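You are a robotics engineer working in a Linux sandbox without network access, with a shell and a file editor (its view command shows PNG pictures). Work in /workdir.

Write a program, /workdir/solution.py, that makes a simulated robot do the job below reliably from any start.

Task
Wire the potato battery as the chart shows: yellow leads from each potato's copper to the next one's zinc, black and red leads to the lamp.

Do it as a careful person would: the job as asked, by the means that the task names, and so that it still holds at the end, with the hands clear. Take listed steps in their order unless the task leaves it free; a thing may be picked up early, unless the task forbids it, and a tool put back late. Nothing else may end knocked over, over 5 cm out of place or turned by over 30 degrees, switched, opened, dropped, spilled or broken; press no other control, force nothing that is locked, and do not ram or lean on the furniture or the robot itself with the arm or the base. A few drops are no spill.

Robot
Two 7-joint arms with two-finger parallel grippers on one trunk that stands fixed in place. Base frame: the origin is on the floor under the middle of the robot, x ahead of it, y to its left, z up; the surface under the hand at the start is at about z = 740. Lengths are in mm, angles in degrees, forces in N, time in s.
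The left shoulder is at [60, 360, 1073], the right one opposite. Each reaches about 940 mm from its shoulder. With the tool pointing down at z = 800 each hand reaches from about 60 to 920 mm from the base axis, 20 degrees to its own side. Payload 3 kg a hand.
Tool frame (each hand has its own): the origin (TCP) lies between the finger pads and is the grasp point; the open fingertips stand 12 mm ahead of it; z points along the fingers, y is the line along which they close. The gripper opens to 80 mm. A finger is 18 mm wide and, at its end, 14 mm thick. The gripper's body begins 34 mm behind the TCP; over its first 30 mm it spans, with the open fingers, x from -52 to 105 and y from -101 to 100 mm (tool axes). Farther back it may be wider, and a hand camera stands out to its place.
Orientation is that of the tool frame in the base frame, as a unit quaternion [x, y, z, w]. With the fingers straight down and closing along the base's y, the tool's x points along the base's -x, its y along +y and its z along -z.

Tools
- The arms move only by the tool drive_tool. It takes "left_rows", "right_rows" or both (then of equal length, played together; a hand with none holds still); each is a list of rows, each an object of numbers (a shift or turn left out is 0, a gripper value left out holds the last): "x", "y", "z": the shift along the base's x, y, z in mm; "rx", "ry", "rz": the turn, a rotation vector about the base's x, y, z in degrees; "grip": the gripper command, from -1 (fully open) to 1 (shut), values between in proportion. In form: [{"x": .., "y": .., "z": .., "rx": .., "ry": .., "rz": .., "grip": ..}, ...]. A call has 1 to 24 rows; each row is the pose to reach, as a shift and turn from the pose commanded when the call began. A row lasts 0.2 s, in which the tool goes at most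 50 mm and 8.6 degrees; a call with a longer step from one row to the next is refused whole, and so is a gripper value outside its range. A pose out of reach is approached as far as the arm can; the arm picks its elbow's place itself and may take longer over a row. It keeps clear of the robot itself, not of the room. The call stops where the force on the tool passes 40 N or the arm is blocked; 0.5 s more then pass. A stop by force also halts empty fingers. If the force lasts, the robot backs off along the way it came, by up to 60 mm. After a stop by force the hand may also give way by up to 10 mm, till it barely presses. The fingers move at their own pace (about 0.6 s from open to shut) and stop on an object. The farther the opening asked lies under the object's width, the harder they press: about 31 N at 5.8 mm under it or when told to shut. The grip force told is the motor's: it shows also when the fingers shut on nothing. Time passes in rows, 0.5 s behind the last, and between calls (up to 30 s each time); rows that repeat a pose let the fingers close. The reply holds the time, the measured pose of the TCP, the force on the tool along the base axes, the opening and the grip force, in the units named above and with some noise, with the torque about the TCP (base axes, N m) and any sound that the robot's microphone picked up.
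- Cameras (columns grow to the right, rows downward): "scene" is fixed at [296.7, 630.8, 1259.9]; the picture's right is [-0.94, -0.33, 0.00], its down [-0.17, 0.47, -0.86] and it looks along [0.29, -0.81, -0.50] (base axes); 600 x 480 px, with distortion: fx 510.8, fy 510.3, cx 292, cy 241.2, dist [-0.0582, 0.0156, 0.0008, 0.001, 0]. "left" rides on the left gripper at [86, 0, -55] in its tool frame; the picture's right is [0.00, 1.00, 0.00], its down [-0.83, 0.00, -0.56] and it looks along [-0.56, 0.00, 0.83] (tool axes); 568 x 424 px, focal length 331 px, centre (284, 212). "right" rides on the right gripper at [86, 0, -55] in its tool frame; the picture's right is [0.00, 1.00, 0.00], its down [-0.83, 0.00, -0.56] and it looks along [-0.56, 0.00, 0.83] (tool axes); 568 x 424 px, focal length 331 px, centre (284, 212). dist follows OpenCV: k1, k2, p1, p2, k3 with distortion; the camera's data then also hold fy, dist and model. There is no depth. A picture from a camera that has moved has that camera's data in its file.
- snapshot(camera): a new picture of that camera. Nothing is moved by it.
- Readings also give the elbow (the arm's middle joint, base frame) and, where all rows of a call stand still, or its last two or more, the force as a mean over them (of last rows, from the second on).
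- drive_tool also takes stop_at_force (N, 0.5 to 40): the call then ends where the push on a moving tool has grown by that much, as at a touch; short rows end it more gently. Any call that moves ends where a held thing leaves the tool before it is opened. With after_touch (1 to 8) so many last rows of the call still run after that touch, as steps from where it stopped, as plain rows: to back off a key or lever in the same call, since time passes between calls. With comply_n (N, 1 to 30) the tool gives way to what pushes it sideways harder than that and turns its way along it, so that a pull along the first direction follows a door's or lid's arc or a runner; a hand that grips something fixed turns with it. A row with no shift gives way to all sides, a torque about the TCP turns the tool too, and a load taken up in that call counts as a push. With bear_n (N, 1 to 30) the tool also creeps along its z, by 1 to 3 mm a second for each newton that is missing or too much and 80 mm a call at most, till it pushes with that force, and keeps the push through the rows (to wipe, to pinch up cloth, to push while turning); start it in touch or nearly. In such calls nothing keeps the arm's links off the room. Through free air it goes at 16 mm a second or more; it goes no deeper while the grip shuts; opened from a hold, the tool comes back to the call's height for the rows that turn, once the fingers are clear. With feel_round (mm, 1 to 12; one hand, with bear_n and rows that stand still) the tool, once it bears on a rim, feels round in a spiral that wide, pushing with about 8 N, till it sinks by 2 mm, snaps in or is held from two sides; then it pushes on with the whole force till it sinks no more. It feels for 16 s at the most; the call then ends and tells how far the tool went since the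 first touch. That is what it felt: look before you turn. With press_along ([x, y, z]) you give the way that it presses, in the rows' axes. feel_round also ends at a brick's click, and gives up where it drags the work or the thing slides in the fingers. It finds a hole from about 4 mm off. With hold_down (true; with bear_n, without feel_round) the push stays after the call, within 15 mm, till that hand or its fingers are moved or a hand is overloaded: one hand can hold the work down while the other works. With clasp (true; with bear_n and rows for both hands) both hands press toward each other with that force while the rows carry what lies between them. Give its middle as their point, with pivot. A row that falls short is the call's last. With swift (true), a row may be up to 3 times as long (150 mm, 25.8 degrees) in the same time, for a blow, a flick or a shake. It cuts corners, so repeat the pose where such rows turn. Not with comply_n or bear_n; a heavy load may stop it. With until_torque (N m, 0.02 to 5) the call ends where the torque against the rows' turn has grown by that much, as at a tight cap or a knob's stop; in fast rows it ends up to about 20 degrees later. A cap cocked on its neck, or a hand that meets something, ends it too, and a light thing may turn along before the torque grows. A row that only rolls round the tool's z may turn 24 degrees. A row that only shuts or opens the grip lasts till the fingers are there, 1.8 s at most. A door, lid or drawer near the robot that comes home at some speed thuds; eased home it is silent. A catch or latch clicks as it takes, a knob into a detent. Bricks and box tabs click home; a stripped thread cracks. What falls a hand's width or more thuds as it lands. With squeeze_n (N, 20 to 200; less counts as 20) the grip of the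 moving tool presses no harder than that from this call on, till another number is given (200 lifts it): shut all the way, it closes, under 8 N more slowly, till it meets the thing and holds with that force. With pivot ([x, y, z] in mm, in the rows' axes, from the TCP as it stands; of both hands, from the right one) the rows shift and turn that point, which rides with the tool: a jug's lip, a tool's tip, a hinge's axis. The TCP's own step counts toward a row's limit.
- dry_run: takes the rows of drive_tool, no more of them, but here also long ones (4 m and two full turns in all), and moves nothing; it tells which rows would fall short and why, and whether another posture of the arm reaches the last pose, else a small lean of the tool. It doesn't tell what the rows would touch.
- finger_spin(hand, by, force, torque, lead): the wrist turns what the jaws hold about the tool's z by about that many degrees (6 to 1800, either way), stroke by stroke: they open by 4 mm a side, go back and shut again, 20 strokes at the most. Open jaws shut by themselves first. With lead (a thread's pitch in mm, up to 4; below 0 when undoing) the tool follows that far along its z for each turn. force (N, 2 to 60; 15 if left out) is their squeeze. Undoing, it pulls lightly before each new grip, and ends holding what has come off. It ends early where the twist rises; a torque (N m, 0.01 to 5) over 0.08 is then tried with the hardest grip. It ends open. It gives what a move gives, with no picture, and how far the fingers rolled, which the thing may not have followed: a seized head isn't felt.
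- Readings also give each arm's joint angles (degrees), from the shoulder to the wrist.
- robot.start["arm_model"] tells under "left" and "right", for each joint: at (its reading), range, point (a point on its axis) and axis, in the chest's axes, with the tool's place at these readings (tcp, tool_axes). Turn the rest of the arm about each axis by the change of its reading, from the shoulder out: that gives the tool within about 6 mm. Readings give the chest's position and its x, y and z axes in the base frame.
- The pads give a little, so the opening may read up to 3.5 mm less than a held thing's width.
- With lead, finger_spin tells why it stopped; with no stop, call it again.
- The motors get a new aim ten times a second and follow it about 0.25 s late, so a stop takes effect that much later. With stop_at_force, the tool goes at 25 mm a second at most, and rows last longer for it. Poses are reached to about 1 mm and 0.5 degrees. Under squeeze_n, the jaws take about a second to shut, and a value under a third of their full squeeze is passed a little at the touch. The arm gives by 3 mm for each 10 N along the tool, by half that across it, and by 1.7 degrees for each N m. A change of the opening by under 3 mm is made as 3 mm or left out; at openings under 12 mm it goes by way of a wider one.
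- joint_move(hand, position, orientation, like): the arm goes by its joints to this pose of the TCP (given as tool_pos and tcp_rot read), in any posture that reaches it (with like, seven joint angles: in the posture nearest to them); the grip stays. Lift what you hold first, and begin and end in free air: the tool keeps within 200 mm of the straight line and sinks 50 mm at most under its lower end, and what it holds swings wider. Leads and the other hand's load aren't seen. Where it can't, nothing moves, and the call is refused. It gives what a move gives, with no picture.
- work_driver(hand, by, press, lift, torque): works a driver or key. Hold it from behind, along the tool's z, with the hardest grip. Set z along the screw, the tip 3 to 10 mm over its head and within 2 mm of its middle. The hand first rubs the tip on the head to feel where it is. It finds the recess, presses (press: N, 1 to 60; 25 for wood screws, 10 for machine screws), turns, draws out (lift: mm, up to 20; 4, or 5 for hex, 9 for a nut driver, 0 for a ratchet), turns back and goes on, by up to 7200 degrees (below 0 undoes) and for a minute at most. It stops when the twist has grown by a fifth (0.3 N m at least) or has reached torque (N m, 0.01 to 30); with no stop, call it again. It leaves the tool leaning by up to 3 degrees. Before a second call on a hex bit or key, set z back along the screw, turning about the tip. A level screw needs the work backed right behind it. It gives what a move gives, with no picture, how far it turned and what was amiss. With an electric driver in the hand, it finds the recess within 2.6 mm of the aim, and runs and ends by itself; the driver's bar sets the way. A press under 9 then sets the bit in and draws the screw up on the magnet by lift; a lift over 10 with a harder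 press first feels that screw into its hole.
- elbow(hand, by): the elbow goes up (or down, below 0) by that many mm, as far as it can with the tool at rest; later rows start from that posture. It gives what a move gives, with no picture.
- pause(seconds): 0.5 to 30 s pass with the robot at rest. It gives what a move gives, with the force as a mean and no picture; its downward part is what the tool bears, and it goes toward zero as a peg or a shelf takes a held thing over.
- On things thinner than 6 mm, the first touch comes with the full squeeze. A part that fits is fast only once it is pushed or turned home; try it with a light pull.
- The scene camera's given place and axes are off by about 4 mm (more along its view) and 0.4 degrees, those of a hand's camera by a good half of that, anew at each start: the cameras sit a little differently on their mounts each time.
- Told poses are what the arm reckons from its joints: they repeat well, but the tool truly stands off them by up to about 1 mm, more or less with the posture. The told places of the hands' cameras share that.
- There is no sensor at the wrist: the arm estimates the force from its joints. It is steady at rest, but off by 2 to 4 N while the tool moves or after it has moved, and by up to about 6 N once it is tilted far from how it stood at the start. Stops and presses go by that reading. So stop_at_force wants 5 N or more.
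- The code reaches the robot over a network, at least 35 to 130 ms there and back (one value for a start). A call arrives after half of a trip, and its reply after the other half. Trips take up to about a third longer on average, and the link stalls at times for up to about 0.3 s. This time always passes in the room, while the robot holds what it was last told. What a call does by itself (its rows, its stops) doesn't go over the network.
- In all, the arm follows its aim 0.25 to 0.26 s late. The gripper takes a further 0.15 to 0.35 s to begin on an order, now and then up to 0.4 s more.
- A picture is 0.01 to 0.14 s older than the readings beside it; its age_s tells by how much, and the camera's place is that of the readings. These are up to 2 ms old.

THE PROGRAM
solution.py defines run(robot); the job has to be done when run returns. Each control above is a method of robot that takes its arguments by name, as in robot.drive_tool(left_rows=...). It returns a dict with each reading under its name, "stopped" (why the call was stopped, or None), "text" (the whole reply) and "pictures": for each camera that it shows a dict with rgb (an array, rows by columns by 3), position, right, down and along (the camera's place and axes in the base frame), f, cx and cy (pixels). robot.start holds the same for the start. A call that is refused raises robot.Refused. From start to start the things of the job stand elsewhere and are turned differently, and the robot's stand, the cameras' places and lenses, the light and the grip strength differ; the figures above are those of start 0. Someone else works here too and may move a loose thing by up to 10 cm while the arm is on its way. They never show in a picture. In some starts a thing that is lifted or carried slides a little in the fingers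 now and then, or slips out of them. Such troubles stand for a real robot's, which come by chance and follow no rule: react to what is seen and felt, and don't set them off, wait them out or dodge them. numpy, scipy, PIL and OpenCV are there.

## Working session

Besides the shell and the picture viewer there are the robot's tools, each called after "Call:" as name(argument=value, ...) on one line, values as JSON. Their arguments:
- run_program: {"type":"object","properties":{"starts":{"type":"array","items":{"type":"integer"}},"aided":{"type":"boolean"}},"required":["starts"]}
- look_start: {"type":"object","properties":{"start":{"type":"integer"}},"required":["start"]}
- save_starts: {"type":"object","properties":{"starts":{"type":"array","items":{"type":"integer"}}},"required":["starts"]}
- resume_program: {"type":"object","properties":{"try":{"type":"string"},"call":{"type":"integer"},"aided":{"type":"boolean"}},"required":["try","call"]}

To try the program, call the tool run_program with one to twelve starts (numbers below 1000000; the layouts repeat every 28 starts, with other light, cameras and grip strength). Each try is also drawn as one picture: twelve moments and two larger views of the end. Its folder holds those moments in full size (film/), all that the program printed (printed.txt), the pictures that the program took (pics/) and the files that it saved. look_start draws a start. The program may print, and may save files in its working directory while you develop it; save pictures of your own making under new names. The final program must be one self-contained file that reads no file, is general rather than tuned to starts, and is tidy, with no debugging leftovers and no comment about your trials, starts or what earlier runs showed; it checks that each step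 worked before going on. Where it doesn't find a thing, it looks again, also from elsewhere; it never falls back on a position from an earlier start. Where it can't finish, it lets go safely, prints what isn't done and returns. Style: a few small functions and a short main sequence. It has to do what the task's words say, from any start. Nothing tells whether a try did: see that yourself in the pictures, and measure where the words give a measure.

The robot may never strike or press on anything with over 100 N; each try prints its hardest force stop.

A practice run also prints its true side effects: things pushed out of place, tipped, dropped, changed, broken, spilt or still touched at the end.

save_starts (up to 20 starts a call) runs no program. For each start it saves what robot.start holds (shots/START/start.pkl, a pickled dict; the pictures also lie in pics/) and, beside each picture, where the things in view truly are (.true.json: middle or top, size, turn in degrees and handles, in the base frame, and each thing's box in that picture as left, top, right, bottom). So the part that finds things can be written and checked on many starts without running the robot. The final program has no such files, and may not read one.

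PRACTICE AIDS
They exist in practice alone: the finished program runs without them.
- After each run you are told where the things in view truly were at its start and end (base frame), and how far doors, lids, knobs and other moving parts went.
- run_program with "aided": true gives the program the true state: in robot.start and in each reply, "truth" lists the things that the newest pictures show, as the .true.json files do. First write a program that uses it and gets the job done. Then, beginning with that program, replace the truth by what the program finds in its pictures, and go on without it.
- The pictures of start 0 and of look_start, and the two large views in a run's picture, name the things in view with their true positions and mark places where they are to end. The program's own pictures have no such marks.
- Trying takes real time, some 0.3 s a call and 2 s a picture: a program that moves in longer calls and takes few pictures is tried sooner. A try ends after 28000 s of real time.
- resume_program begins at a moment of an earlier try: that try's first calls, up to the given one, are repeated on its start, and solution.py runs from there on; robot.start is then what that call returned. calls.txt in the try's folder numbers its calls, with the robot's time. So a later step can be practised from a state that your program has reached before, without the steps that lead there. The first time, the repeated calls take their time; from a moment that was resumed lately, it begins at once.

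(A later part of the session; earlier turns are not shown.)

```bash
cd /workdir && cat src/30_board.py src/40_cords.py
```

```text
# ---------------------------------------------------------------- the board

def is_potato(picture):
    return (picture.yellow > 0.26) & (picture.warm < 0.17)


def rough_board(pictures):
    """The middle of the six potatoes, or None where they are not in view."""
    xs, ys = np.arange(250.0, 850, 2), np.arange(-500.0, 400, 2)
    seen = share(pictures, is_potato, grid(xs, ys, TABLE + POTATO_TOP))
    pattern = np.full((91, 161), -0.5, np.float32)
    for x, y in POTATOES:
        cv2.ellipse(pattern, (80 + y // 2, 45 + x // 2), (19, 13), 0, 0, 360, 1, -1)
    match = cv2.filter2D(seen, -1, pattern, borderType=cv2.BORDER_CONSTANT)
    i, j = np.unravel_index(match.argmax(), match.shape)
    return np.array([xs[i], ys[j], TABLE + POTATO_TOP]) if match.max() > 0.4 * (pattern > 0).sum() else None


def find_hole(picture, near, reach):
    """The pixel of a potato's hole that lies within reach of a point, or None."""
    steps = np.arange(-reach - 7, reach + 7.1, 0.5)
    points = grid(steps + near[0], steps + near[1], near[2])
    patch = picture.lookup(picture.log, points)
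    flesh = np.median(patch.reshape(-1, 3), 0)
    if patch.min() <= 0 or flesh[1] - flesh[2] < 0.2 or flesh[0] - flesh[1] > 0.2:
        return None
    change = patch - flesh
    weight = np.maximum(-2 * change.mean(2), (change[..., 2] - change[..., 1]) / 0.27)
    labels, count = ndimage.label(weight > 0.55)
    for label in range(1, count + 1):
        spot = labels == label
        if 30 < spot.sum() < 260 and not (spot[[0, -1]].any() or spot[:, [0, -1]].any()):
            mass = np.clip(weight - 0.3, 0, 0.5) * ndimage.binary_dilation(spot, iterations=2)
            middle = (points * mass[..., None]).sum((0, 1)) / mass.sum()
            if np.linalg.norm(middle - near) < reach:
                return picture.project(middle)
    return None


def find_socket(picture, near, reach):
    """The pixel of a lamp's socket within reach of a point, by its concentric rings, or None."""
    steps, bearings = np.arange(-reach, reach + 0.1, 0.25), np.radians(np.arange(0, 360, 15))
    middles = grid(steps + near[0], steps + near[1], near[2]).reshape(-1, 3)
    rings = np.arange(1.0, 5.6, 0.5)[:, None, None] * np.column_stack([np.cos(bearings), np.sin(bearings), 0 * bearings])
    light = picture.lookup(picture.light, middles[:, None, None] + rings)
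    roundness = light.mean(2).var(1) / (light.var((1, 2)) + 0.002)
    return picture.project(middles[roundness.argmax()]) if roundness.max() > 0.6 else None


class Board:
    """The board's place. Its own axes start in the middle of the potatoes' tops."""

    def __init__(self, middle, yaw=0.0):
        self.middle, self.R = middle, turn(Z, yaw)

    def point(self, local):
        return self.middle + np.asarray(local, float) @ self.R.T

    def local(self, points):
        return (points - self.middle) @ self.R


def calibrate(pictures, middle):
    """Fits the board's place and both cameras' mounts to the holes in the pictures."""
    holes = np.array([hole for name, hole in HOLES.items() if name[0].isdigit()], float)
    prior = np.r_[np.zeros(4), [0.05, 0.05, 0.05, 0.5, 0.5, 0.5] * 2]

    def apply(guess):
        corrections = dict(zip(HANDS, guess[4:].reshape(2, 6)))
        for picture in pictures:
            picture.correct(corrections[picture.hand])
        return Board(middle + guess[:3], guess[3]), corrections

    def misfit(guess, sightings):
        points = apply(guess)[0].point(holes)
        return np.concatenate([p.project(points[k]) - pixel for p, k, pixel in sightings] + [prior * guess])

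    guess = np.zeros(16)
    for reach in (11, 7, 4):
        points = apply(guess)[0].point(holes)
        sightings = [(p, k, find_hole(p, point, reach)) for p in pictures for k, point in enumerate(points)]
        sightings = [sighting for sighting in sightings if sighting[2] is not None]
        if any(sum(p.hand == hand for p, _, _ in sightings) < 15 for hand in HANDS):
            raise Setback("too few of the board's holes were seen")
        guess = optimize.least_squares(misfit, guess, args=(sightings,), loss="soft_l1", f_scale=0.7).x
    return apply(guess)


def tint_of(pictures, board):
    """A camera's colour cast, judged by the potatoes."""
    points = board.point([(x, y, 0) for x, y in POTATOES])
    flesh = np.concatenate([(p.lookup(p.log, points) + p.tint)[p.lookup(p.clear, points) > 0.9] for p in pictures])
    return np.median(flesh - flesh[:, 1:2], 0) - [0.09, 0.0, -0.33]


class Scenery:
    """What stands on the table, as a map of heights over the board's axes."""
    XS, YS = np.arange(-340.0, 440, 2), np.arange(-620.0, 680, 2)

    def __init__(self, board, pictures):
        self.board, self.table = board, board.middle[2] - POTATO_TOP
        self.x, self.y = x, y = np.meshgrid(self.XS, self.YS, indexing="ij")
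        self.heights = np.full(x.shape, self.table, np.float32)
        self.add((np.abs(x) < 101) & (y > -158) & (y < 221), 20.5)
        self.add((np.abs(x) < 66) & (np.abs(y - 187) < 25), POTATO_TOP + 4)
        self.add(np.hypot(x, y - 187) < 10, POTATO_TOP + 20)
        for px, py in POTATOES:
            self.add(np.abs((x - px) / 29) ** 3 + np.abs((y - py) / 42) ** 3 < 1, POTATO_TOP)
        self.add(x > 285, 1000)
        self.rack_holes = np.concatenate([self.add_rack(pictures, 1, 6), self.add_rack(pictures, -1, 8)])
        self.add_chart(pictures)

    def add(self, where, height):
        self.heights = np.where(where, np.maximum(self.heights, self.table + height), self.heights).astype(np.float32)

    def level(self, height):
        return self.board.point(grid(self.XS, self.YS, height - POTATO_TOP))

    def add_rack(self, pictures, side, holes):
        """Finds the rack on one side of the board; returns its holes."""
        wood = share(pictures, lambda p: (p.warm > 0.17) & (p.warm < 0.6) & (p.yellow < 0.75 * p.warm + 0.05), self.level(RACK_TOP))
        wood *= (np.abs(self.y - 31 - 280 * side) < 95) & (np.abs(self.x) < 260)
        half = np.array([20 * holes - 6, 21.5])

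        def outline(x, y, yaw):
            return np.maximum(np.abs(x * np.cos(yaw) + y * np.sin(yaw)) - half[0], np.abs(y * np.cos(yaw) - x * np.sin(yaw)) - half[1])

        fits = []
        for yaw in np.radians(np.arange(-15, 15.1, 0.75)):
            distance = outline(*np.mgrid[-180:181:2, -80:81:2], yaw)
            match = cv2.filter2D(wood, -1, np.float32((distance < 0) - 0.5 * (distance < 8)))
            fits.append((match.max(), yaw, np.unravel_index(match.argmax(), match.shape)))
        _, yaw, cell = max(fits)
        self.add(outline(self.x - self.x[cell], self.y - self.y[cell], yaw) < 1, RACK_TOP)
        along = 40 * (np.arange(holes) - (holes - 1) / 2)[:, None] * [np.cos(yaw), np.sin(yaw), 0]
        return self.level(RACK_TOP)[cell] + along @ self.board.R.T

    def add_chart(self, pictures):
        """Finds the chart by the lower edge of its tan panel."""
        tan = share(pictures, lambda p: (p.yellow > 0.17) & (p.warm < 0.3), self.level(52)) > 0.5
        tan = ndimage.binary_opening(tan & (self.x > 118) & (np.abs(self.y - 31) < 330), np.ones((5, 9)))
        edge = np.where(tan.any(0), self.XS[tan.argmax(0)], np.inf)
        if np.isfinite(edge).sum() < 100:
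            raise Setback("the chart was not seen")
        inside = edge < np.percentile(edge[np.isfinite(edge)], 30) + 14
        slope, offset = stats.siegelslopes(edge[inside], self.YS[inside])
        first, last = self.YS[inside][[0, -1]]
        behind = self.x - (offset - 16 + slope * self.y)
        self.add((behind > 0) & (np.abs(self.y - (first + last) / 2) < 214), np.minimum(behind * 3.55 + 3, 310))

    def with_posts(self, tops):
        """The heights, with upright plugs that reach up to the given points."""
        heights = self.heights.copy()
        for top in tops:
            x, y, _ = self.board.local(top)
            heights[np.hypot(self.x - x, self.y - y) < RADIUS + 1] = top[2]
        return heights

    def height(self, points, heights=None):
        cells = (self.board.local(points)[..., 1::-1] - [self.YS[0], self.XS[0]]) / 2
        return np.maximum(sample(self.heights if heights is None else heights, cells, nearest=True), self.table)

    def shows(self, picture, points):
        """Whether the picture has a free view of the points."""
        rise = (picture.eye - points) / np.maximum(picture.eye[2] - points[..., 2:], 20)
        free = picture.lookup(picture.clear, points) > 0.9
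        for climb in (7, 18, 40):
            free &= self.height(points + climb * rise) < points[..., 2] + climb
        return free


# ---------------------------------------------------------------- cords

@kept
def cord_map(picture, colour):
    """From 0 to 1: how much each pixel looks like the middle of a cord of that colour."""
    if colour == "yellow":
        value = (picture.yellow - 1.2 * np.maximum(picture.warm - 0.2, 0)) / 0.3
    elif colour == "red":
        value = (picture.warm - 1.6 * np.maximum(picture.yellow, 0)) / 0.4
    else:
        value = -(picture.light + 1.5 * np.maximum(np.abs(picture.warm) + np.abs(picture.yellow) - 0.2, 0)) / 0.6
    value = cv2.GaussianBlur(value, (0, 0), 1.0)
    ridge = cv2.morphologyEx(value, cv2.MORPH_TOPHAT, cv2.getStructuringElement(cv2.MORPH_ELLIPSE, (13, 13)))
    if colour == "black":
        ridge *= np.abs(picture.warm) + np.abs(picture.yellow) < 0.3
    else:
        ridge *= value > 0.4
    peak = cv2.dilate(ridge, np.ones((5, 5)))
    return ridge / np.maximum(peak, 0.7) * picture.clear


def sweep(pictures, maps, seeds, scenery, rise, pool):
    """Slides each picture's seed pixels along their rays till the other pictures' maps agree.

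    Seeds within pool pixels of each other vote together. Returns the points and their scores.
    """
    found, scores = [np.zeros((0, 3))], [np.zeros(0)]
    for picture, pixels in zip(pictures, seeds):
        low = scenery.board.local(picture.on_level(pixels, scenery.table + 20))
        pixels = pixels[(np.abs(low[:, 0] - 35) < 275) & (np.abs(low[:, 1] - 30) < 500)]
        if not len(pixels):
            continue
        points = picture.on_level(pixels[:, None], scenery.table + rise)
        votes, seen = np.zeros((2,) + points.shape[:2])
        for other, image in zip(pictures, maps):
            if other is not picture and np.linalg.norm(other.eye - picture.eye) < 260:
                shown = scenery.shows(other, points)
                votes += shown * other.lookup(image, points)
                seen += shown
        score = votes / np.maximum(seen + 0.4, 2.4) * (points[..., 2] > scenery.height(points) - 2) - rise / 2000
        near = np.linalg.norm(pixels[:, None] - pixels, axis=2) <= pool
        score = (2 * near @ score / near.sum(1, keepdims=True) + score) / 3
        best = np.arange(len(pixels)), score.argmax(1)
        rival = np.where(np.abs(rise - rise[best[1], None]) > (7 if pool else 25), score, 0).max(1)
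        found.append(points[best])
        scores.append(score[best] * (score[best] > rival + 0.07))
    return np.concatenate(found), np.concatenate(scores)


def crest_pixels(image):
    crest = (image >= cv2.dilate(image, np.ones((1, 5)))) | (image >= cv2.dilate(image, np.ones((5, 1))))
    pixels = np.argwhere(crest & (image > 0.6))[:, ::-1]
    return pixels[np.unique(pixels // 3, axis=0, return_index=True)[1]]


def trace_cords(pictures, scenery, colour):
    """Points along the cords of one colour."""
    maps = [cord_map(picture, colour) for picture in pictures]
    rise = np.r_[np.arange(0.5, 60, 1.0), np.arange(60, 200, 2.0)]
    points, scores = sweep(pictures, maps, [crest_pixels(image) for image in maps], scenery, rise, 7)
    fittings = scenery.board.point([(-45, 186, 0), (0, 186, 8), (45, 186, 0)])
    return thin_out(points[(scores > 0.5) & (cKDTree(fittings).query(points)[0] > 17)])


def thin_out(points):
    """Averages the points along each cord and drops stray ones."""
    if len(points) < 10:
        return np.zeros((0, 3))
    groups = [group for group in cKDTree(points).query_ball_point(points, 3.0) if len(group) > 2]
    points = np.array([points[group].mean(0) for group in groups]).reshape(-1, 3)
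    points = points[np.unique(points // 2.5, axis=0, return_index=True)[1]]
    _, piece = csgraph.connected_components(links(points))
    return points[np.bincount(piece)[piece] > 9]


def links(points, reach=7.0):
    tree = cKDTree(points)
    return tree.sparse_distance_matrix(tree, reach).tocsr()
```

```bash
cd /workdir && cat src/50_plugs.py src/55_hanging.py src/60_layout.py
```

```text
# ---------------------------------------------------------------- plugs

@kept
def plug_map(picture, kind):
    """From 0 to 1: how much each pixel has the colour of such a plug's body."""
    def near(warm, yellow, warm_spread, yellow_spread):
        return np.exp(-(((picture.warm - warm) / warm_spread) ** 2 + ((picture.yellow - yellow) / yellow_spread) ** 2) ** 2 / 2)

    if kind == "copper":
        return near(0.58, 0.62, 0.22, 0.3) * np.clip((picture.light - 3.5) / 0.4, 0, 1)
    if kind == "red":
        return near(1.0, 0.05, 0.42, 0.22)
    if kind == "black":
        return near(0, 0, 0.15, 0.15) * np.clip((4.55 - picture.light) / 0.35, 0, 1)
    return near(0, 0, 0.09, 0.09) * np.clip((picture.light - 3.9) / 0.3, 0, 1)


class Plug:
    """A plug as seen: the middle of its body, its axis (towards the tip) and how well it fits the pictures.

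    A copper plug also has the direction of its strip's width; for round pins that is zero.
    """

    def __init__(self, kind, middle, axis, score=0.0, strip=np.zeros(3)):
        self.kind, self.middle, self.axis, self.score, self.strip, self.colour = kind, middle, axis, score, strip, None

    def at(self, along):
        return self.middle + np.multiply.outer(along, self.axis)

    def in_tool(self, pose):
        return Plug(self.kind, (self.middle - pose[0]) @ pose[1], self.axis @ pose[1], self.score, self.strip @ pose[1])

    def in_room(self, pose):
        return Plug(self.kind, pose[0] + pose[1] @ self.middle, pose[1] @ self.axis, self.score, pose[1] @ self.strip)


def outline_of_body():
    """Points round the body's outline: along its axis (-1 to 1), across it, and on its end faces' rims."""
    rim = np.radians([15, 35, 55, 125, 145, 165])
    sides = [(along, across, 0) for along in np.linspace(-0.8, 0.8, 5) for across in (-1, 1)]
    return np.array(sides + [(end, np.cos(a), end * np.sin(a)) for end in (-1, 1) for a in rim])


OUTLINE = outline_of_body()


def plug_fit(picture, colour, middles, axes, blur):
    """How well each pose explains one picture, and how much of it the picture shows."""
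    view = middles - picture.eye
    gap = blur * np.linalg.norm(view[0]) / picture.f
    across = unit(np.cross(axes, view))
    rim = np.cross(across, axes) * -np.sign((axes * view).sum(1))[:, None]
    basis = np.stack([axes, across, rim], 1)

    def pixels(local):
        return picture.project(middles[:, None] + np.asarray(local, float) @ basis)

    def contrast(a, b):
        return np.tanh(np.linalg.norm(sample(picture.log, a) - sample(picture.log, b), axis=-1) / 0.5)

    size = np.array([BODY / 2, RADIUS, RADIUS])
    inner, outer, core = pixels(OUTLINE * (size - gap)), pixels(OUTLINE * (size + gap)), pixels(OUTLINE * size * 0.55)
    pin, left, right = (pixels([(BODY / 2 + along, off, 0) for along in (6, 9, 12, 15)]) for off in (0, -5, 5))
    sleeve = pixels([(-BODY / 2 - along, off, 0) for along in (2, 5) for off in (-1.5, 1.5)])
    edge = contrast(inner, outer) + sample(colour, inner) - 0.7 * sample(colour, outer) + 0.5 * sample(colour, core)
    ends = 0.3 * np.minimum(contrast(pin, left), contrast(pin, right)).mean(1) + 0.15 * sample(colour, sleeve).mean(1)
    shown = sample(picture.clear, outer)
    return ((edge * shown).mean(1) + ends * shown.mean(1)) / 2.5, shown.mean(1)


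def search(scores, poses, blurs):
    """Draws ever narrower round the best poses (middle and axis); returns the very best and its score."""
    draw = np.random.default_rng(0).normal
    for blur in blurs:
        poses[:, 3:] = unit(poses[:, 3:])
        score = scores(poses, blur)
        best = poses[np.argsort(-score)[:30]]
        alike = best * np.where(best[:, 3:] @ best[0, 3:] < 0, -1, 1)[:, None] ** [0, 0, 0, 1, 1, 1]
        scatter = np.linalg.cholesky(np.cov(alike.T) + np.diag(np.repeat([0.1, 0.005], 3) ** 2))
        drawn = best[np.minimum(np.abs(draw(size=280) * 10), 29).astype(int)] + 0.7 * draw(size=(280, 6)) @ scatter.T
        poses = np.r_[best, drawn, best * [1, 1, 1, -1, -1, -1]]
    return best[0, :3], best[0, 3:], score.max()


def scattered(middle, axis, spread, lean):
    shifts, leans = np.random.default_rng(1).normal(size=(2, 1200, 3))
    return np.c_[middle + shifts * spread, axis + leans * lean]


def likeness(pictures, kind, middles, axes, blur):
    fits = np.array([plug_fit(picture, plug_map(picture, kind), middles, axes, blur) for picture in pictures])
    return fits[:, 0].sum(0) / np.maximum(fits[:, 1].sum(0), 0.7 * len(pictures))


def fit_plug(pictures, kind, middle, axis, spread, lean):
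    """The pose near a guess that explains the pictures' colours best."""
    def scores(poses, blur):
        return likeness(pictures, kind, poses[:, :3], poses[:, 3:], blur) - (poses[:, 3:] @ axis < 0)

    return Plug(kind, *search(scores, scattered(middle, axis, spread, lean), np.geomspace(np.clip(spread, 1.5, 3.5), 1.2, 9)))


@functools.lru_cache
def sharp_edges(kind, from_behind):
    """Points on a plug's edges with their outward normals: along the axis, across it, and towards the far front rim."""
    def arc(along, radius, side, degrees):
        return [(along, radius * c, radius * s, 0.72 * s, c, 0.72 * s)
                for c, s in zip(np.cos(np.radians(degrees)), side * np.sin(np.radians(degrees)))]

    def flanks(alongs, radius):
        return [(along, side * radius, 0, 0, side, 0) for along in alongs for side in (-1, 1)]

    rows = flanks(np.linspace(-9, 11, 5), RADIUS) + arc(13, RADIUS, 1, (25, 45, 65, 115, 135, 155))
    rows += arc(-12.3, 6.3, -1, (20, 35, 50, 130, 145, 160))
    if from_behind:
        rows += arc(-12, 6.3, 1, (45, 75, 105, 135)) + arc(-20.1, 2.4, -1, (20, 45, 135, 160)) + flanks([-18.6], 2.6)
    else:
        rows += arc(13, RADIUS, -1, range(30, 151, 20))
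    rows += [(REACH, across, 1.8 * (kind == "copper"), 0.72, 0, 0.72) for across in (-0.3, -0.1, 0.1, 0.3)]
    return np.array(rows + flanks((22, 25.5), 1.7) * (kind != "copper"))


def sharpness(picture, kind, poses, blur):
    """How strongly a close picture changes across the edges of a plug in each pose."""
    middles, axes = poses[:, :3], poses[:, 3:]
    view = middles - picture.eye
    gap, from_behind = blur * np.linalg.norm(view[0]) / picture.f, bool(axes[0] @ view[0] > 0)
    across, edges = unit(np.cross(axes, view)), sharp_edges(kind, from_behind)
    basis = np.stack([axes, across, np.cross(across, axes) * (-1 if from_behind else 1)], 1)
    inner, outer = (picture.lookup(picture.log, middles[:, None] + (edges[:, :3] + k * gap * edges[:, 3:]) @ basis) for k in (-1, 1))
    step = np.linalg.norm(inner - outer, axis=-1)
    return (step / (step + 0.3)).mean(1)


def sharpen(pictures, plug):
    """The plug's pose, made exact by its edges in close pictures."""
    def scores(poses, blur):
        return np.mean([sharpness(picture, plug.kind, poses, blur) for picture in pictures], 0) - (poses[:, 3:] @ plug.axis < 0.9)

    return Plug(plug.kind, *search(scores, scattered(plug.middle, plug.axis, 1.2, 0.08), np.geomspace(2.5, 0.9, 10)))


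def fit_held(picture, pose, plug):
    """A plug between the pads, in the tool's axes; it may have slid or swivelled there from its usual place."""
    position, R = pose
    colour = plug_map(picture, plug.kind)
    inside = np.r_[box_points((-12, -4, 4), (-4.5, 4.5), [0]), box_points([-12], (-3.5, 3.5), (-4, 4)), box_points((-15, -18), (-2, 2), [0])]

    def scores(poses, blur):
        middles, axes = position + poses[:, :3] @ R.T, poses[:, 3:] @ R.T
        basis = np.stack([axes, np.broadcast_to(R[:, 1], axes.shape), np.cross(axes, R[:, 1])], 1)
        filled = picture.lookup(colour, middles[:, None] + inside @ basis).mean(1)
        skew = 0.02 * poses[:, 1] ** 2 + 12 * poses[:, 4] ** 2
        moved = 0.003 * np.linalg.norm(poses[:, :3] - plug.middle, axis=1) + 0.08 * np.linalg.norm(poses[:, 3:] - plug.axis, axis=1)
        return sharpness(picture, plug.kind, np.c_[middles, axes], blur) + 0.25 * (filled - 1) - skew - moved

    fits = []
    for swivel, spread in ((0, 1.0), (0, 4.0), (-16, 3.0), (16, 3.0)):
        M = turn(Y, swivel)
        poses = scattered(M @ plug.middle, M @ plug.axis, [spread, 0.4, spread], [0.03 * spread, 0.005, 0.03 * spread])
        fits.append(search(scores, poses, np.geomspace(2.2, 0.9, 10)))
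    return Plug(plug.kind, *max(fits, key=lambda fit: fit[2]), plug.strip)


def blob_map(picture, kind, distance):
    """Peaks at 1 in the middle of patches that have a plug's colour and are at least as wide."""
    colour, size = plug_map(picture, kind), 3.5 * picture.f / distance
    return (cv2.GaussianBlur(colour, (0, 0), size) - cv2.GaussianBlur(colour, (0, 0), 4 * size)) * 1.6 * picture.clear


# ---------------------------------------------------------------- what hangs in the air

def hanging_cord(pictures, colour, top):
    """Points along the cord of one colour that hangs from a point; the pictures look along y."""
    maps, found = [cord_map(picture, colour) for picture in pictures], []
    for picture, image in zip(pictures, maps):
        rays = picture.ray(crest_pixels(image))[:, None]
        points = picture.eye + rays * (top[1] + np.arange(-90.0, 90)[:, None] - picture.eye[1]) / rays[..., 1:2]
        score = np.min([other.lookup(seen, points) for other, seen in zip(pictures, maps)], 0)
        score *= (np.abs(points[..., 0] - top[0]) < 90) & (np.abs(points[..., 2] - top[2] + 190) < 160)
        found.append(points[np.arange(len(points)), score.argmax(1)][score.max(1) > 0.45])
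    return thin_out(np.concatenate(found))


def hanging_plugs(pictures, cord, kinds):
    """The plugs at a hanging cord's lower ends, the lowest first."""
    ends = [point for point, group in zip(cord, cKDTree(cord).query_ball_point(cord, 9.0)) if point[2] <= cord[group, 2].min()]
    plugs = []
    for end, kind in itertools.product(sorted(ends, key=lambda point: point[2])[:5], kinds):
        plug = fit_plug(pictures, kind, end - 20 * Z, -Z, 6.0, 0.35)
        if plug.score > 0.62:
            plugs.append(plug)
    distinct = [plug for plug in plugs if all(np.linalg.norm(plug.middle - other.middle) > 10 or other.score <= plug.score for other in plugs)]
    return sorted(distinct, key=lambda plug: plug.middle[2])


def strip_direction(pictures, plug):
    """The direction of a copper strip's width, from how wide it looks in each picture."""
    first = unit(np.cross(plug.axis, X))
    options = np.array([turn(plug.axis, roll) @ first for roll in range(0, 180, 2)])
    offsets, misfit = np.arange(-7, 7.1, 0.2), 0
    for picture in pictures:
        across = unit(np.cross(plug.axis, plug.middle - picture.eye))
        profile = picture.lookup(picture.log, plug.at(BODY / 2 + np.arange(7.0, 13.5))[:, None] + offsets[:, None] * across).mean(0)
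        facing = np.abs(options @ across)
        halves = 3.6 * facing + 0.6 * np.sqrt(1 - facing ** 2)
        misfit = misfit + np.array([min(band_misfit(profile, offsets - shift, half) for shift in np.arange(-1, 1.1, 0.25)) for half in halves])
    return options[misfit.argmin()]


def band_misfit(profile, offsets, half):
    """How badly a band of one colour between two other colours explains a colour profile."""
    left, right = (1 / (1 + np.exp((half - side * offsets) / 0.2)) for side in (-1, 1))
    model = np.column_stack([left, right, 1 - left - right])
    return np.linalg.lstsq(model, profile, rcond=None)[1].sum() / (profile.var(0).sum() + 0.01)


# ---------------------------------------------------------------- what lies on the table

def survey(rig, middle):
    """Overlapping pictures of the whole table, taken by both hands."""
    pictures = []
    for row, (x, lean) in enumerate(((-200, 20), (-110, 15), (-20, 28))):
        for column in range(4)[::(-1) ** row]:
            goals = {}
            for hand, first in (("left", 455), ("right", 25)):
                eye = middle + [x, first - 135 * min(column, 3 - (hand == "left")) - 45 * (row % 2), 275]
                goals[hand] = rig.within_reach(hand, viewpoint(eye, eye + turn(Y, -lean) @ -Z, -X))
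            rig.move(goals)
            pictures += [rig.look(hand) for hand in HANDS if column < 3 or hand == "right"]
    return pictures


def directions(points):
    """Each cord point's direction, and whether the cord runs evenly on both sides of it."""
    along, even = np.zeros((len(points), 3)), np.zeros(len(points), bool)
    for i, group in enumerate(cKDTree(points).query_ball_point(points, 11.0)):
        middle = points[group].mean(0)
        spread, axes = np.linalg.eigh((points[group] - middle).T @ (points[group] - middle))
        along[i] = axes[:, 2]
        even[i] = spread[2] > 0.88 * (spread.sum() + 1) and np.linalg.norm(points[i] - middle) < 2.5
    return along, even


class Layout:
    """The cords and plugs that a survey shows."""

    def __init__(self, pictures, scenery):
        self.pictures, self.scenery, self.plugs = pictures, scenery, []
        self.cords = {colour: trace_cords(pictures, scenery, colour) for colour in COLOURS}
        self.find_racked()
        for kind in ("copper", "red", "black"):
            self.find_lying(kind)

    def views(self, point):
        return sorted((p for p in self.pictures if self.scenery.shows(p, point)), key=lambda p: np.linalg.norm(p.eye - point))[:6]

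    def is_new(self, point):
        return len(self.views(point)) > 1 and all(np.linalg.norm(point - plug.middle) > 11 for plug in self.plugs)

    def standing(self, hole, kind):
        """The upright plug in or over a hole that fits the pictures best."""
        middles = hole + box_points((-1.5, 0, 1.5), (-1.5, 0, 1.5), BODY / 2 + np.arange(-2.0, 16))
        scores = likeness(self.views(hole + BODY * Z) or self.pictures, kind, middles, np.tile(-Z, (len(middles), 1)), 1.2)
        return Plug(kind, middles[scores.argmax()], -Z, scores.max())

    def find_racked(self):
        for hole in self.scenery.rack_holes:
            plug = max((self.standing(hole, kind) for kind in ("copper", "red", "black", "zinc")), key=lambda plug: plug.score)
            if plug.score > 0.6:
                self.plugs.append(self.with_cord(plug, [-1]))

    def find_lying(self, kind):
        maps = [blob_map(picture, kind, 330) for picture in self.pictures]
        peaks = [np.argwhere((image >= cv2.dilate(image, np.ones((11, 11)))) & (image > 0.55))[:, ::-1] for image in maps]
        points, scores = sweep(self.pictures, maps, peaks, self.scenery, np.arange(5.0, 75, 2), 0)
        tried = []
        for point in points[np.argsort(-scores)][:np.sum(scores > 0.45)]:
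            if len(tried) < 16 and all(np.linalg.norm(point - other) > 8 for other in tried) and self.is_new(point):
                tried.append(point)
                plug = fit_plug(self.views(point), kind, point, np.zeros(3), 2.0, 1.0)
                if plug.score > (0.87 if kind == "black" else 0.8) and abs(plug.axis[2]) < 0.8 and self.is_new(plug.middle):
                    self.plugs.append(self.with_cord(plug, (-1, 1)))

    def with_cord(self, plug, ends):
        """The plug, turned so that its cord is behind it, with the cord's colour noted."""
        def evidence(colour, end):
            stub = np.mean([p.lookup(cv2.dilate(cord_map(p, colour), np.ones((3, 3))), plug.at(end * np.array([22.0, 25.0, 28.0])))
                            for p in self.views(plug.middle)])
            beyond = np.sum(np.linalg.norm(self.cords[colour] - plug.at(end * 45.0), axis=1) < 14)
            return stub * (0.4 + 0.6 * min(beyond / 4, 1))

        colours = ["yellow", LAMP_LEAD[plug.kind]] if plug.kind in LAMP_LEAD else [plug.kind]
        plug.colour, end = max(itertools.product(colours, ends), key=lambda option: evidence(*option))
        if len(colours) > 1 and evidence(plug.colour, end) < 0.1:
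            plug.colour = None
        plug.axis = -end * plug.axis
        return plug

    def busyness(self, points):
        """How much the pictures vary round each point; bare surfaces are even."""
        seen = np.array([np.where(self.scenery.shows(p, points), p.lookup(edge_map(p), points), np.inf) for p in self.pictures])
        return np.minimum(np.sort(seen, 0)[1], 1.0)


@kept
def edge_map(picture):
    smooth = cv2.GaussianBlur(picture.log, (0, 0), 1.0)
    return cv2.morphologyEx(smooth, cv2.MORPH_GRADIENT, np.ones((5, 5))).max(2)
```

```bash
cd /workdir && cat src/70_grasp.py src/75_take.py
```

```text
# ---------------------------------------------------------------- choosing a grasp

HOUSING = np.r_[box_points((-19, 0, 19), np.linspace(-97, 97, 17), [-34]), box_points((-24, 24), (-100, 0, 100), [-100]),
                box_points((-50, -36), (-16, 0, 16), (-50, -85)), box_points((70, 86, 103), (-13, 0, 13), [-44]),
                box_points((35, 52), [0], [-65]), box_points((-44, 44), (-30, 30), (-110, -200))]


def finger_points(opening):
    half = np.r_[box_points((-9, 0, 9), opening / 2 + np.array([0, 7, 14]), [12]), box_points((-9, 9), [opening / 2 + 14], [-8]),
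                 box_points((-9, 9), [opening / 2 + 21], [-17]), box_points((-9, 9), [opening / 2 + 27], [-27])]
    return np.r_[half, half * [1, -1, 1], box_points((-9, 9), [0], [12])]


class Grasp:
    """A way to take a lead: by a plug, or else by its cord at the target point."""

    def __init__(self, target, plug, position, R, opening, cost):
        self.target, self.plug, self.position, self.R, self.opening, self.cost = target, plug, position, R, opening, cost


class GraspFinder:
    """Tries hand poses round the plugs and cords of a layout against the scenery."""
    TILTS = [(turn(Y, pitch) @ turn(X, lean), 0.4 * abs(pitch) + 0.7 * abs(lean))
             for pitch in (0, -8, 8, -20, 20) for lean in (0, -4, 4, -10, 10, -20, 20)]

    def __init__(self, layout, seated):
        self.layout, self.scenery, self.seated = layout, layout.scenery, np.reshape(seated, (-1, 3))
        heights = self.scenery.with_posts(list(self.seated + (BODY + 22) * Z) + [plug.middle + 8 * Z for plug in layout.plugs if plug.axis[2] < -0.8])
        self.tight, self.wide = (cv2.dilate(heights, cv2.getStructuringElement(cv2.MORPH_ELLIPSE, (size, size))) for size in (3, 7))
        self.bare = cv2.dilate(self.scenery.heights, np.ones((2, 2)))
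        self.loose = [plug for plug in layout.plugs if all(np.linalg.norm(plug.at(BODY / 2) - hole) > 12 for hole in self.seated)]

    def poses(self, target, along, plug):
        """The best free pose for each way of turning the hand round a target."""
        standing = abs(along[2]) > 0.8
        heading = np.degrees(np.arctan2(along[1], along[0]))
        for skew in (range(-75, 91, 15) if standing else (0, -25, 25, -45, 45)):
            off = 0 if standing else np.radians(abs(skew))
            opening = 18 * np.tan(off) + (13 if plug else 3) / np.cos(off) + (8 if plug else 10)
            tilts = self.TILTS[:1] if standing else self.TILTS
            depths = [7] if standing else (3, 6.3, 8) if plug else (6, 8.5, 10.6)
            for side in (0, 180):
                level = frame(-Z, turn(Z, heading + skew + side) @ X)
                Rs = np.array([level @ M for M, _ in tilts for _ in depths])
                places = target - Rs[:, :, 2] * np.tile(depths, len(tilts))[:, None]
                fingers = self.clearance(places, Rs, finger_points(opening), self.bare if standing else self.tight)
                housing = self.clearance(places, Rs, HOUSING, self.wide)
                costs = np.array([cost + 1.5 * rank for _, cost in tilts for rank in range(len(depths))]) + 35 * off
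                costs = np.where((fingers > -0.4) & (housing > 1), costs + 2 * np.maximum(6 - housing, 0), np.inf)
                best = costs.argmin()
                if np.isfinite(costs[best]):
                    yield Grasp(target, plug, places[best], Rs[best], opening, costs[best])

    def clearance(self, places, Rs, points, heights):
        points = places[:, None] + points @ Rs.transpose(0, 2, 1)
        return (points[..., 2] - self.scenery.height(points, heights)).min(1)

    def resting(self, point, radius):
        """The point, set onto the surface where it is nearly on it."""
        floor = self.scenery.height(point) + radius
        return np.r_[point[:2], floor if point[2] < floor + 1.5 else point[2]]

    def plug_grasps(self, colour):
        for plug in self.loose:
            if plug.colour == colour:
                for grasp in self.poses(self.resting(plug.middle, RADIUS), plug.axis, plug):
                    grasp.cost -= 150 * (plug.axis[2] < -0.8)
                    yield grasp

    def cord_grasps(self, colour):
        points = self.layout.cords[colour]
        along, even = directions(points)
        to_end = cord_distance(points, [plug.at(-24) for plug in self.loose if plug.colour == colour])
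        to_wired = cord_distance(points, self.seated + (BODY + SLEEVE + 6) * Z)
        usable = np.flatnonzero(even & (np.abs(along[:, 2]) < 0.7) & (to_wired > 200))
        for i in usable[np.unique(points[usable] // 8, axis=0, return_index=True)[1]]:
            target = self.resting(points[i], 1.5)
            from_end = min(to_end[i], abs(CORD - to_end[i])) if np.isfinite(to_end[i]) else 90
            for grasp in self.poses(target, along[i], None):
                grasp.cost += 30 + 0.7 * max(from_end - 50, 0) + 10 * (target[2] < self.scenery.height(target) + 3)
                yield grasp

    def crowding(self, grasp):
        """What else would come between or under the fingers."""
        def count(points, reach):
            x, y, z = np.abs((points - grasp.position) @ grasp.R - [0, 0, -20]).T
            return np.sum((x < 11) & (y < grasp.opening / 2 + reach) & (z < 34))

        cords = np.concatenate(list(self.layout.cords.values()))
        own = np.linalg.norm(cords - grasp.target, axis=1) < (8 if grasp.plug else 0)
        if not grasp.plug:
            own = cord_distance(cords, [grasp.target], 4.5) < 20
        plugs = np.reshape([plug.at(np.arange(-18.0, 31, 4)) for plug in self.loose if plug is not grasp.plug], (-1, 3))
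        soles = grasp.position + box_points((-6, 0, 6), np.outer((-1, 1), grasp.opening / 2 + np.array([4, 11])).ravel(), [10]) @ grasp.R.T
        busy = np.clip(self.layout.busyness(soles) / 0.2 - 1, 0, 1).mean()
        return 70 * (count(cords[~own], 0) > 1) + 25 * (count(cords[~own], 14) > 1) + 300 * (count(plugs, 19) > 0) + 50 * busy

    def urgency(self, target):
        """Leads near the potatoes get harder to take as the plugs go in, so they come first."""
        x, y, _ = self.scenery.board.local(target)
        return 0 if abs(y) > 235 or x > 190 else 70 if x > 60 else 50 if x > -110 else 15

    def grasps(self, colour, failures):
        """The grasps for a lead of one colour, best first; places where one failed come late."""
        found = list(self.plug_grasps(colour)) + list(self.cord_grasps(colour))
        for grasp in found:
            grasp.cost += sum(90 * (np.linalg.norm(grasp.target - place) < 15) for place in failures) - self.urgency(grasp.target)
        found = sorted(found, key=lambda grasp: grasp.cost)[:400]
        for grasp in found:
            grasp.cost += self.crowding(grasp)
        return sorted(found, key=lambda grasp: grasp.cost)


def cord_distance(points, ends, reach=7.0):
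    """Each point's distance along the cords from the nearest of the ends."""
    gaps, nearest = cKDTree(points).query(np.reshape(ends, (-1, 3)))
    if not np.any(gaps < 14):
        return np.full(len(points), np.inf)
    return csgraph.dijkstra(links(points, reach), indices=nearest[gaps < 14], min_only=True)


# ---------------------------------------------------------------- getting ready

def rest(hand):
    return np.array([450.0, 420 * SIDE[hand], 1100]), frame(-Z, -X)


def find_board(rig):
    """The middle of the potatoes, looked for from one place after another."""
    for shift in ([0, 0, 0], [100, 0, 30], [0, 150, 30], [0, -150, 30], [-80, 0, 30]):
        eyes = {"left": np.array([430.0, 100, 1160]) + shift, "right": np.array([430.0, -260, 1160]) + shift}
        rig.move({hand: viewpoint(eye, eye + [110, -40 * SIDE[hand], -420], -X) for hand, eye in eyes.items()})
        middle = rough_board([rig.look(hand) for hand in HANDS])
        if middle is not None:
            return middle
    raise Setback("the board was not seen")


def circle_board(rig, hand, middle):
    """Pictures of the potatoes from several sides, for the camera's calibration."""
    side, pictures = SIDE[hand], []
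    rig.move({OTHER[hand]: rest(OTHER[hand])})
    for bearing, radius in ((120, 60), (75, 170), (30, 30), (140, 40), (215, 150)):
        outward, target = turn(Z, side * bearing) @ X, middle + 30 * side * Y
        rig.move({hand: rig.within_reach(hand, viewpoint(target + radius * outward + 230 * Z, target + 20 * outward, outward))})
        pictures.append(rig.look(hand))
    return pictures


def get_ready(rig):
    """Calibrates the cameras and maps what stands on the table."""
    middle = find_board(rig)
    overview = survey(rig, middle)
    pictures = overview + [picture for hand in HANDS for picture in circle_board(rig, hand, middle)]
    board, rig.correction = calibrate(pictures, middle)
    rig.tint = {hand: tint_of([p for p in pictures if p.hand == hand], board) for hand in HANDS}
    for picture in pictures:
        picture.balance(rig.tint[picture.hand])
    return Scenery(board, overview)


# ---------------------------------------------------------------- taking a lead up

def way_to(rig, scenery, hand, position, R):
    """The stations on the way from rest to a pose over the table: the hand turns well clear of chart and wall."""
    above = np.r_[position[:2], scenery.table + 320]
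    clear = above - X * max(scenery.board.local(above)[0] - 70, 0)
    return [rig.within_reach(hand, (clear, R)), rig.within_reach(hand, (above, R)), (position + 70 * Z, R), (position, R)]


def can_go(rig, hand, stations):
    joints, pose = rig.joints(hand), rig.aim[hand]
    for goal in stations:
        _, joints, room = rig.arms[hand].plan(joints, pose, goal)
        pose = goal
        if room < 4:
            return False
    return True


def choose_grasp(rig, scenery, grasps, preferred):
    """The best grasp that one of the arms can make."""
    options = [(grasp.cost + 20 * (hand not in preferred) + max(stretch - 740, 0), grasp, hand)
               for grasp in grasps for hand in HANDS if (stretch := rig.stretch(hand, (grasp.position, grasp.R))) < 790]
    for _, grasp, hand in sorted(options, key=lambda option: option[0])[:80]:
        if can_go(rig, hand, way_to(rig, scenery, hand, grasp.position, grasp.R)):
            return grasp, hand
    raise Setback("no way was found to take hold of a lead")


def creep(rig, hand, goal, step, limit):
    """Goes straight to a point in short steps; tells whether it got there without meeting a force."""
    position, R = rig.aim[hand]
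    count = int(np.linalg.norm(goal - position) / step) + 1
    for part in np.array_split(np.linspace(position, goal, count + 1)[1:], (count - 1) // 24 + 1):
        if rig.drive({hand: [(point, R) for point in part]}, stop_at_force=limit):
            return False
    return True


def still_there(picture, grasp, colour):
    """Whether a close picture shows the plug or the cord where the survey had it."""
    if grasp.plug:
        return picture.lookup(plug_map(picture, grasp.plug.kind), grasp.plug.at(np.array([-8.0, 0, 8]))).mean() > 0.3
    return picture.lookup(cv2.dilate(cord_map(picture, colour), np.ones((11, 11))), grasp.target) > 0.3


def take(rig, scenery, hand, grasp, colour):
    """Closes a hand on a lead and lifts it till it hangs free."""
    rig.grip(hand, grasp.opening)
    for station in way_to(rig, scenery, hand, grasp.position, grasp.R)[:-1]:
        rig.move({hand: station})
    if not still_there(rig.look(hand), grasp, colour):
        raise Setback("the lead is no longer where it was seen")
    if creep(rig, hand, grasp.position + 8 * Z, 20, 8):
        creep(rig, hand, grasp.position - (0 if grasp.plug else 0.7) * Z, 1.0, 18)
    if rig.state["stopped"]:
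        rep(rig, hand, 'down %s' % (rig.pose(hand)[0] - grasp.position))  # dev
        raise Setback("the hand met something above the lead")
    width = rig.grip(hand, 0)
    if grasp.plug and not 8 < width < 16:
        rig.grip(hand, grasp.opening)
        raise Setback(f"the fingers missed the plug (they are {width} mm apart)")
    lift(rig, scenery, hand)


def lift(rig, scenery, hand):
    """Raises a lead gently; one that is caught somewhere is set down again."""
    position, R = rig.aim[hand]
    x, y, _ = scenery.board.local(position)
    top = scenery.board.point([np.clip(x, -120, 110), y, 400 - POTATO_TOP])
    for goal in (position + 60 * Z, rig.within_reach(hand, (top, R))[0]):
        if not creep(rig, hand, goal, 20, 7):
            rep(rig, hand, 'lift')  # dev
            rig.look(hand)  # dev
            for station in (position + 60 * Z, position + 25 * Z):
                creep(rig, hand, station, 20, 10)
            rig.grip(hand, 24)
            raise Setback("the lead got caught or slipped as it was lifted")
        rig.look(hand)  # dev


def pull_out(rig, scenery, hand, kind, hole, roll):
    """Draws a standing plug out of its hole; returns it in the tool's axes."""
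    R = turn(Z, roll) @ upright(hand, scenery)
    seat = hole + GRIP_APART * Z
    rig.grip(hand, 28)
    for station in way_to(rig, scenery, hand, seat, R)[:-1]:
        rig.move({hand: station})
    if not creep(rig, hand, seat, 10, 8):
        raise Setback("the hand met something above the plug")
    rig.grip(hand, 0)
    if not rig.has_plug(hand):
        rig.grip(hand, 28)
        raise Setback("the fingers missed the standing plug")
    held = Plug(kind, hole + BODY / 2 * Z, -Z, strip=scenery.board.R[:, 1] * (kind == "copper")).in_tool(rig.pose(hand))
    rig.shift(hand, (TIP + 15) * Z, 4)
    return check_hold(rig, hand, held)


def park(rig, scenery, hand, layout):
    """Lays the lead in a hand out straight on the emptiest strip at that hand's end of the table."""
    things = scenery.board.local(np.concatenate(list(layout.cords.values())))
    strips = np.arange(380, 461, 10) if hand == "left" else np.arange(-320, -401, -10)
    y = min(strips, key=lambda y: np.exp(-((things[:, 1] - y) / 35) ** 2).sum())
    hold_up(rig, scenery, hand)
    R = rest(hand)[1]
    for x, height in ((-110, 480), (-110, 310), (0, 150)):
        rig.move({hand: (scenery.board.point([x, y, height - POTATO_TOP]), R)}, 25)
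    creep(rig, hand, rig.within_reach(hand, (scenery.board.point([130, y, 45 - POTATO_TOP]), R))[0], 20, 8)
    rig.grip(hand, 40)
```

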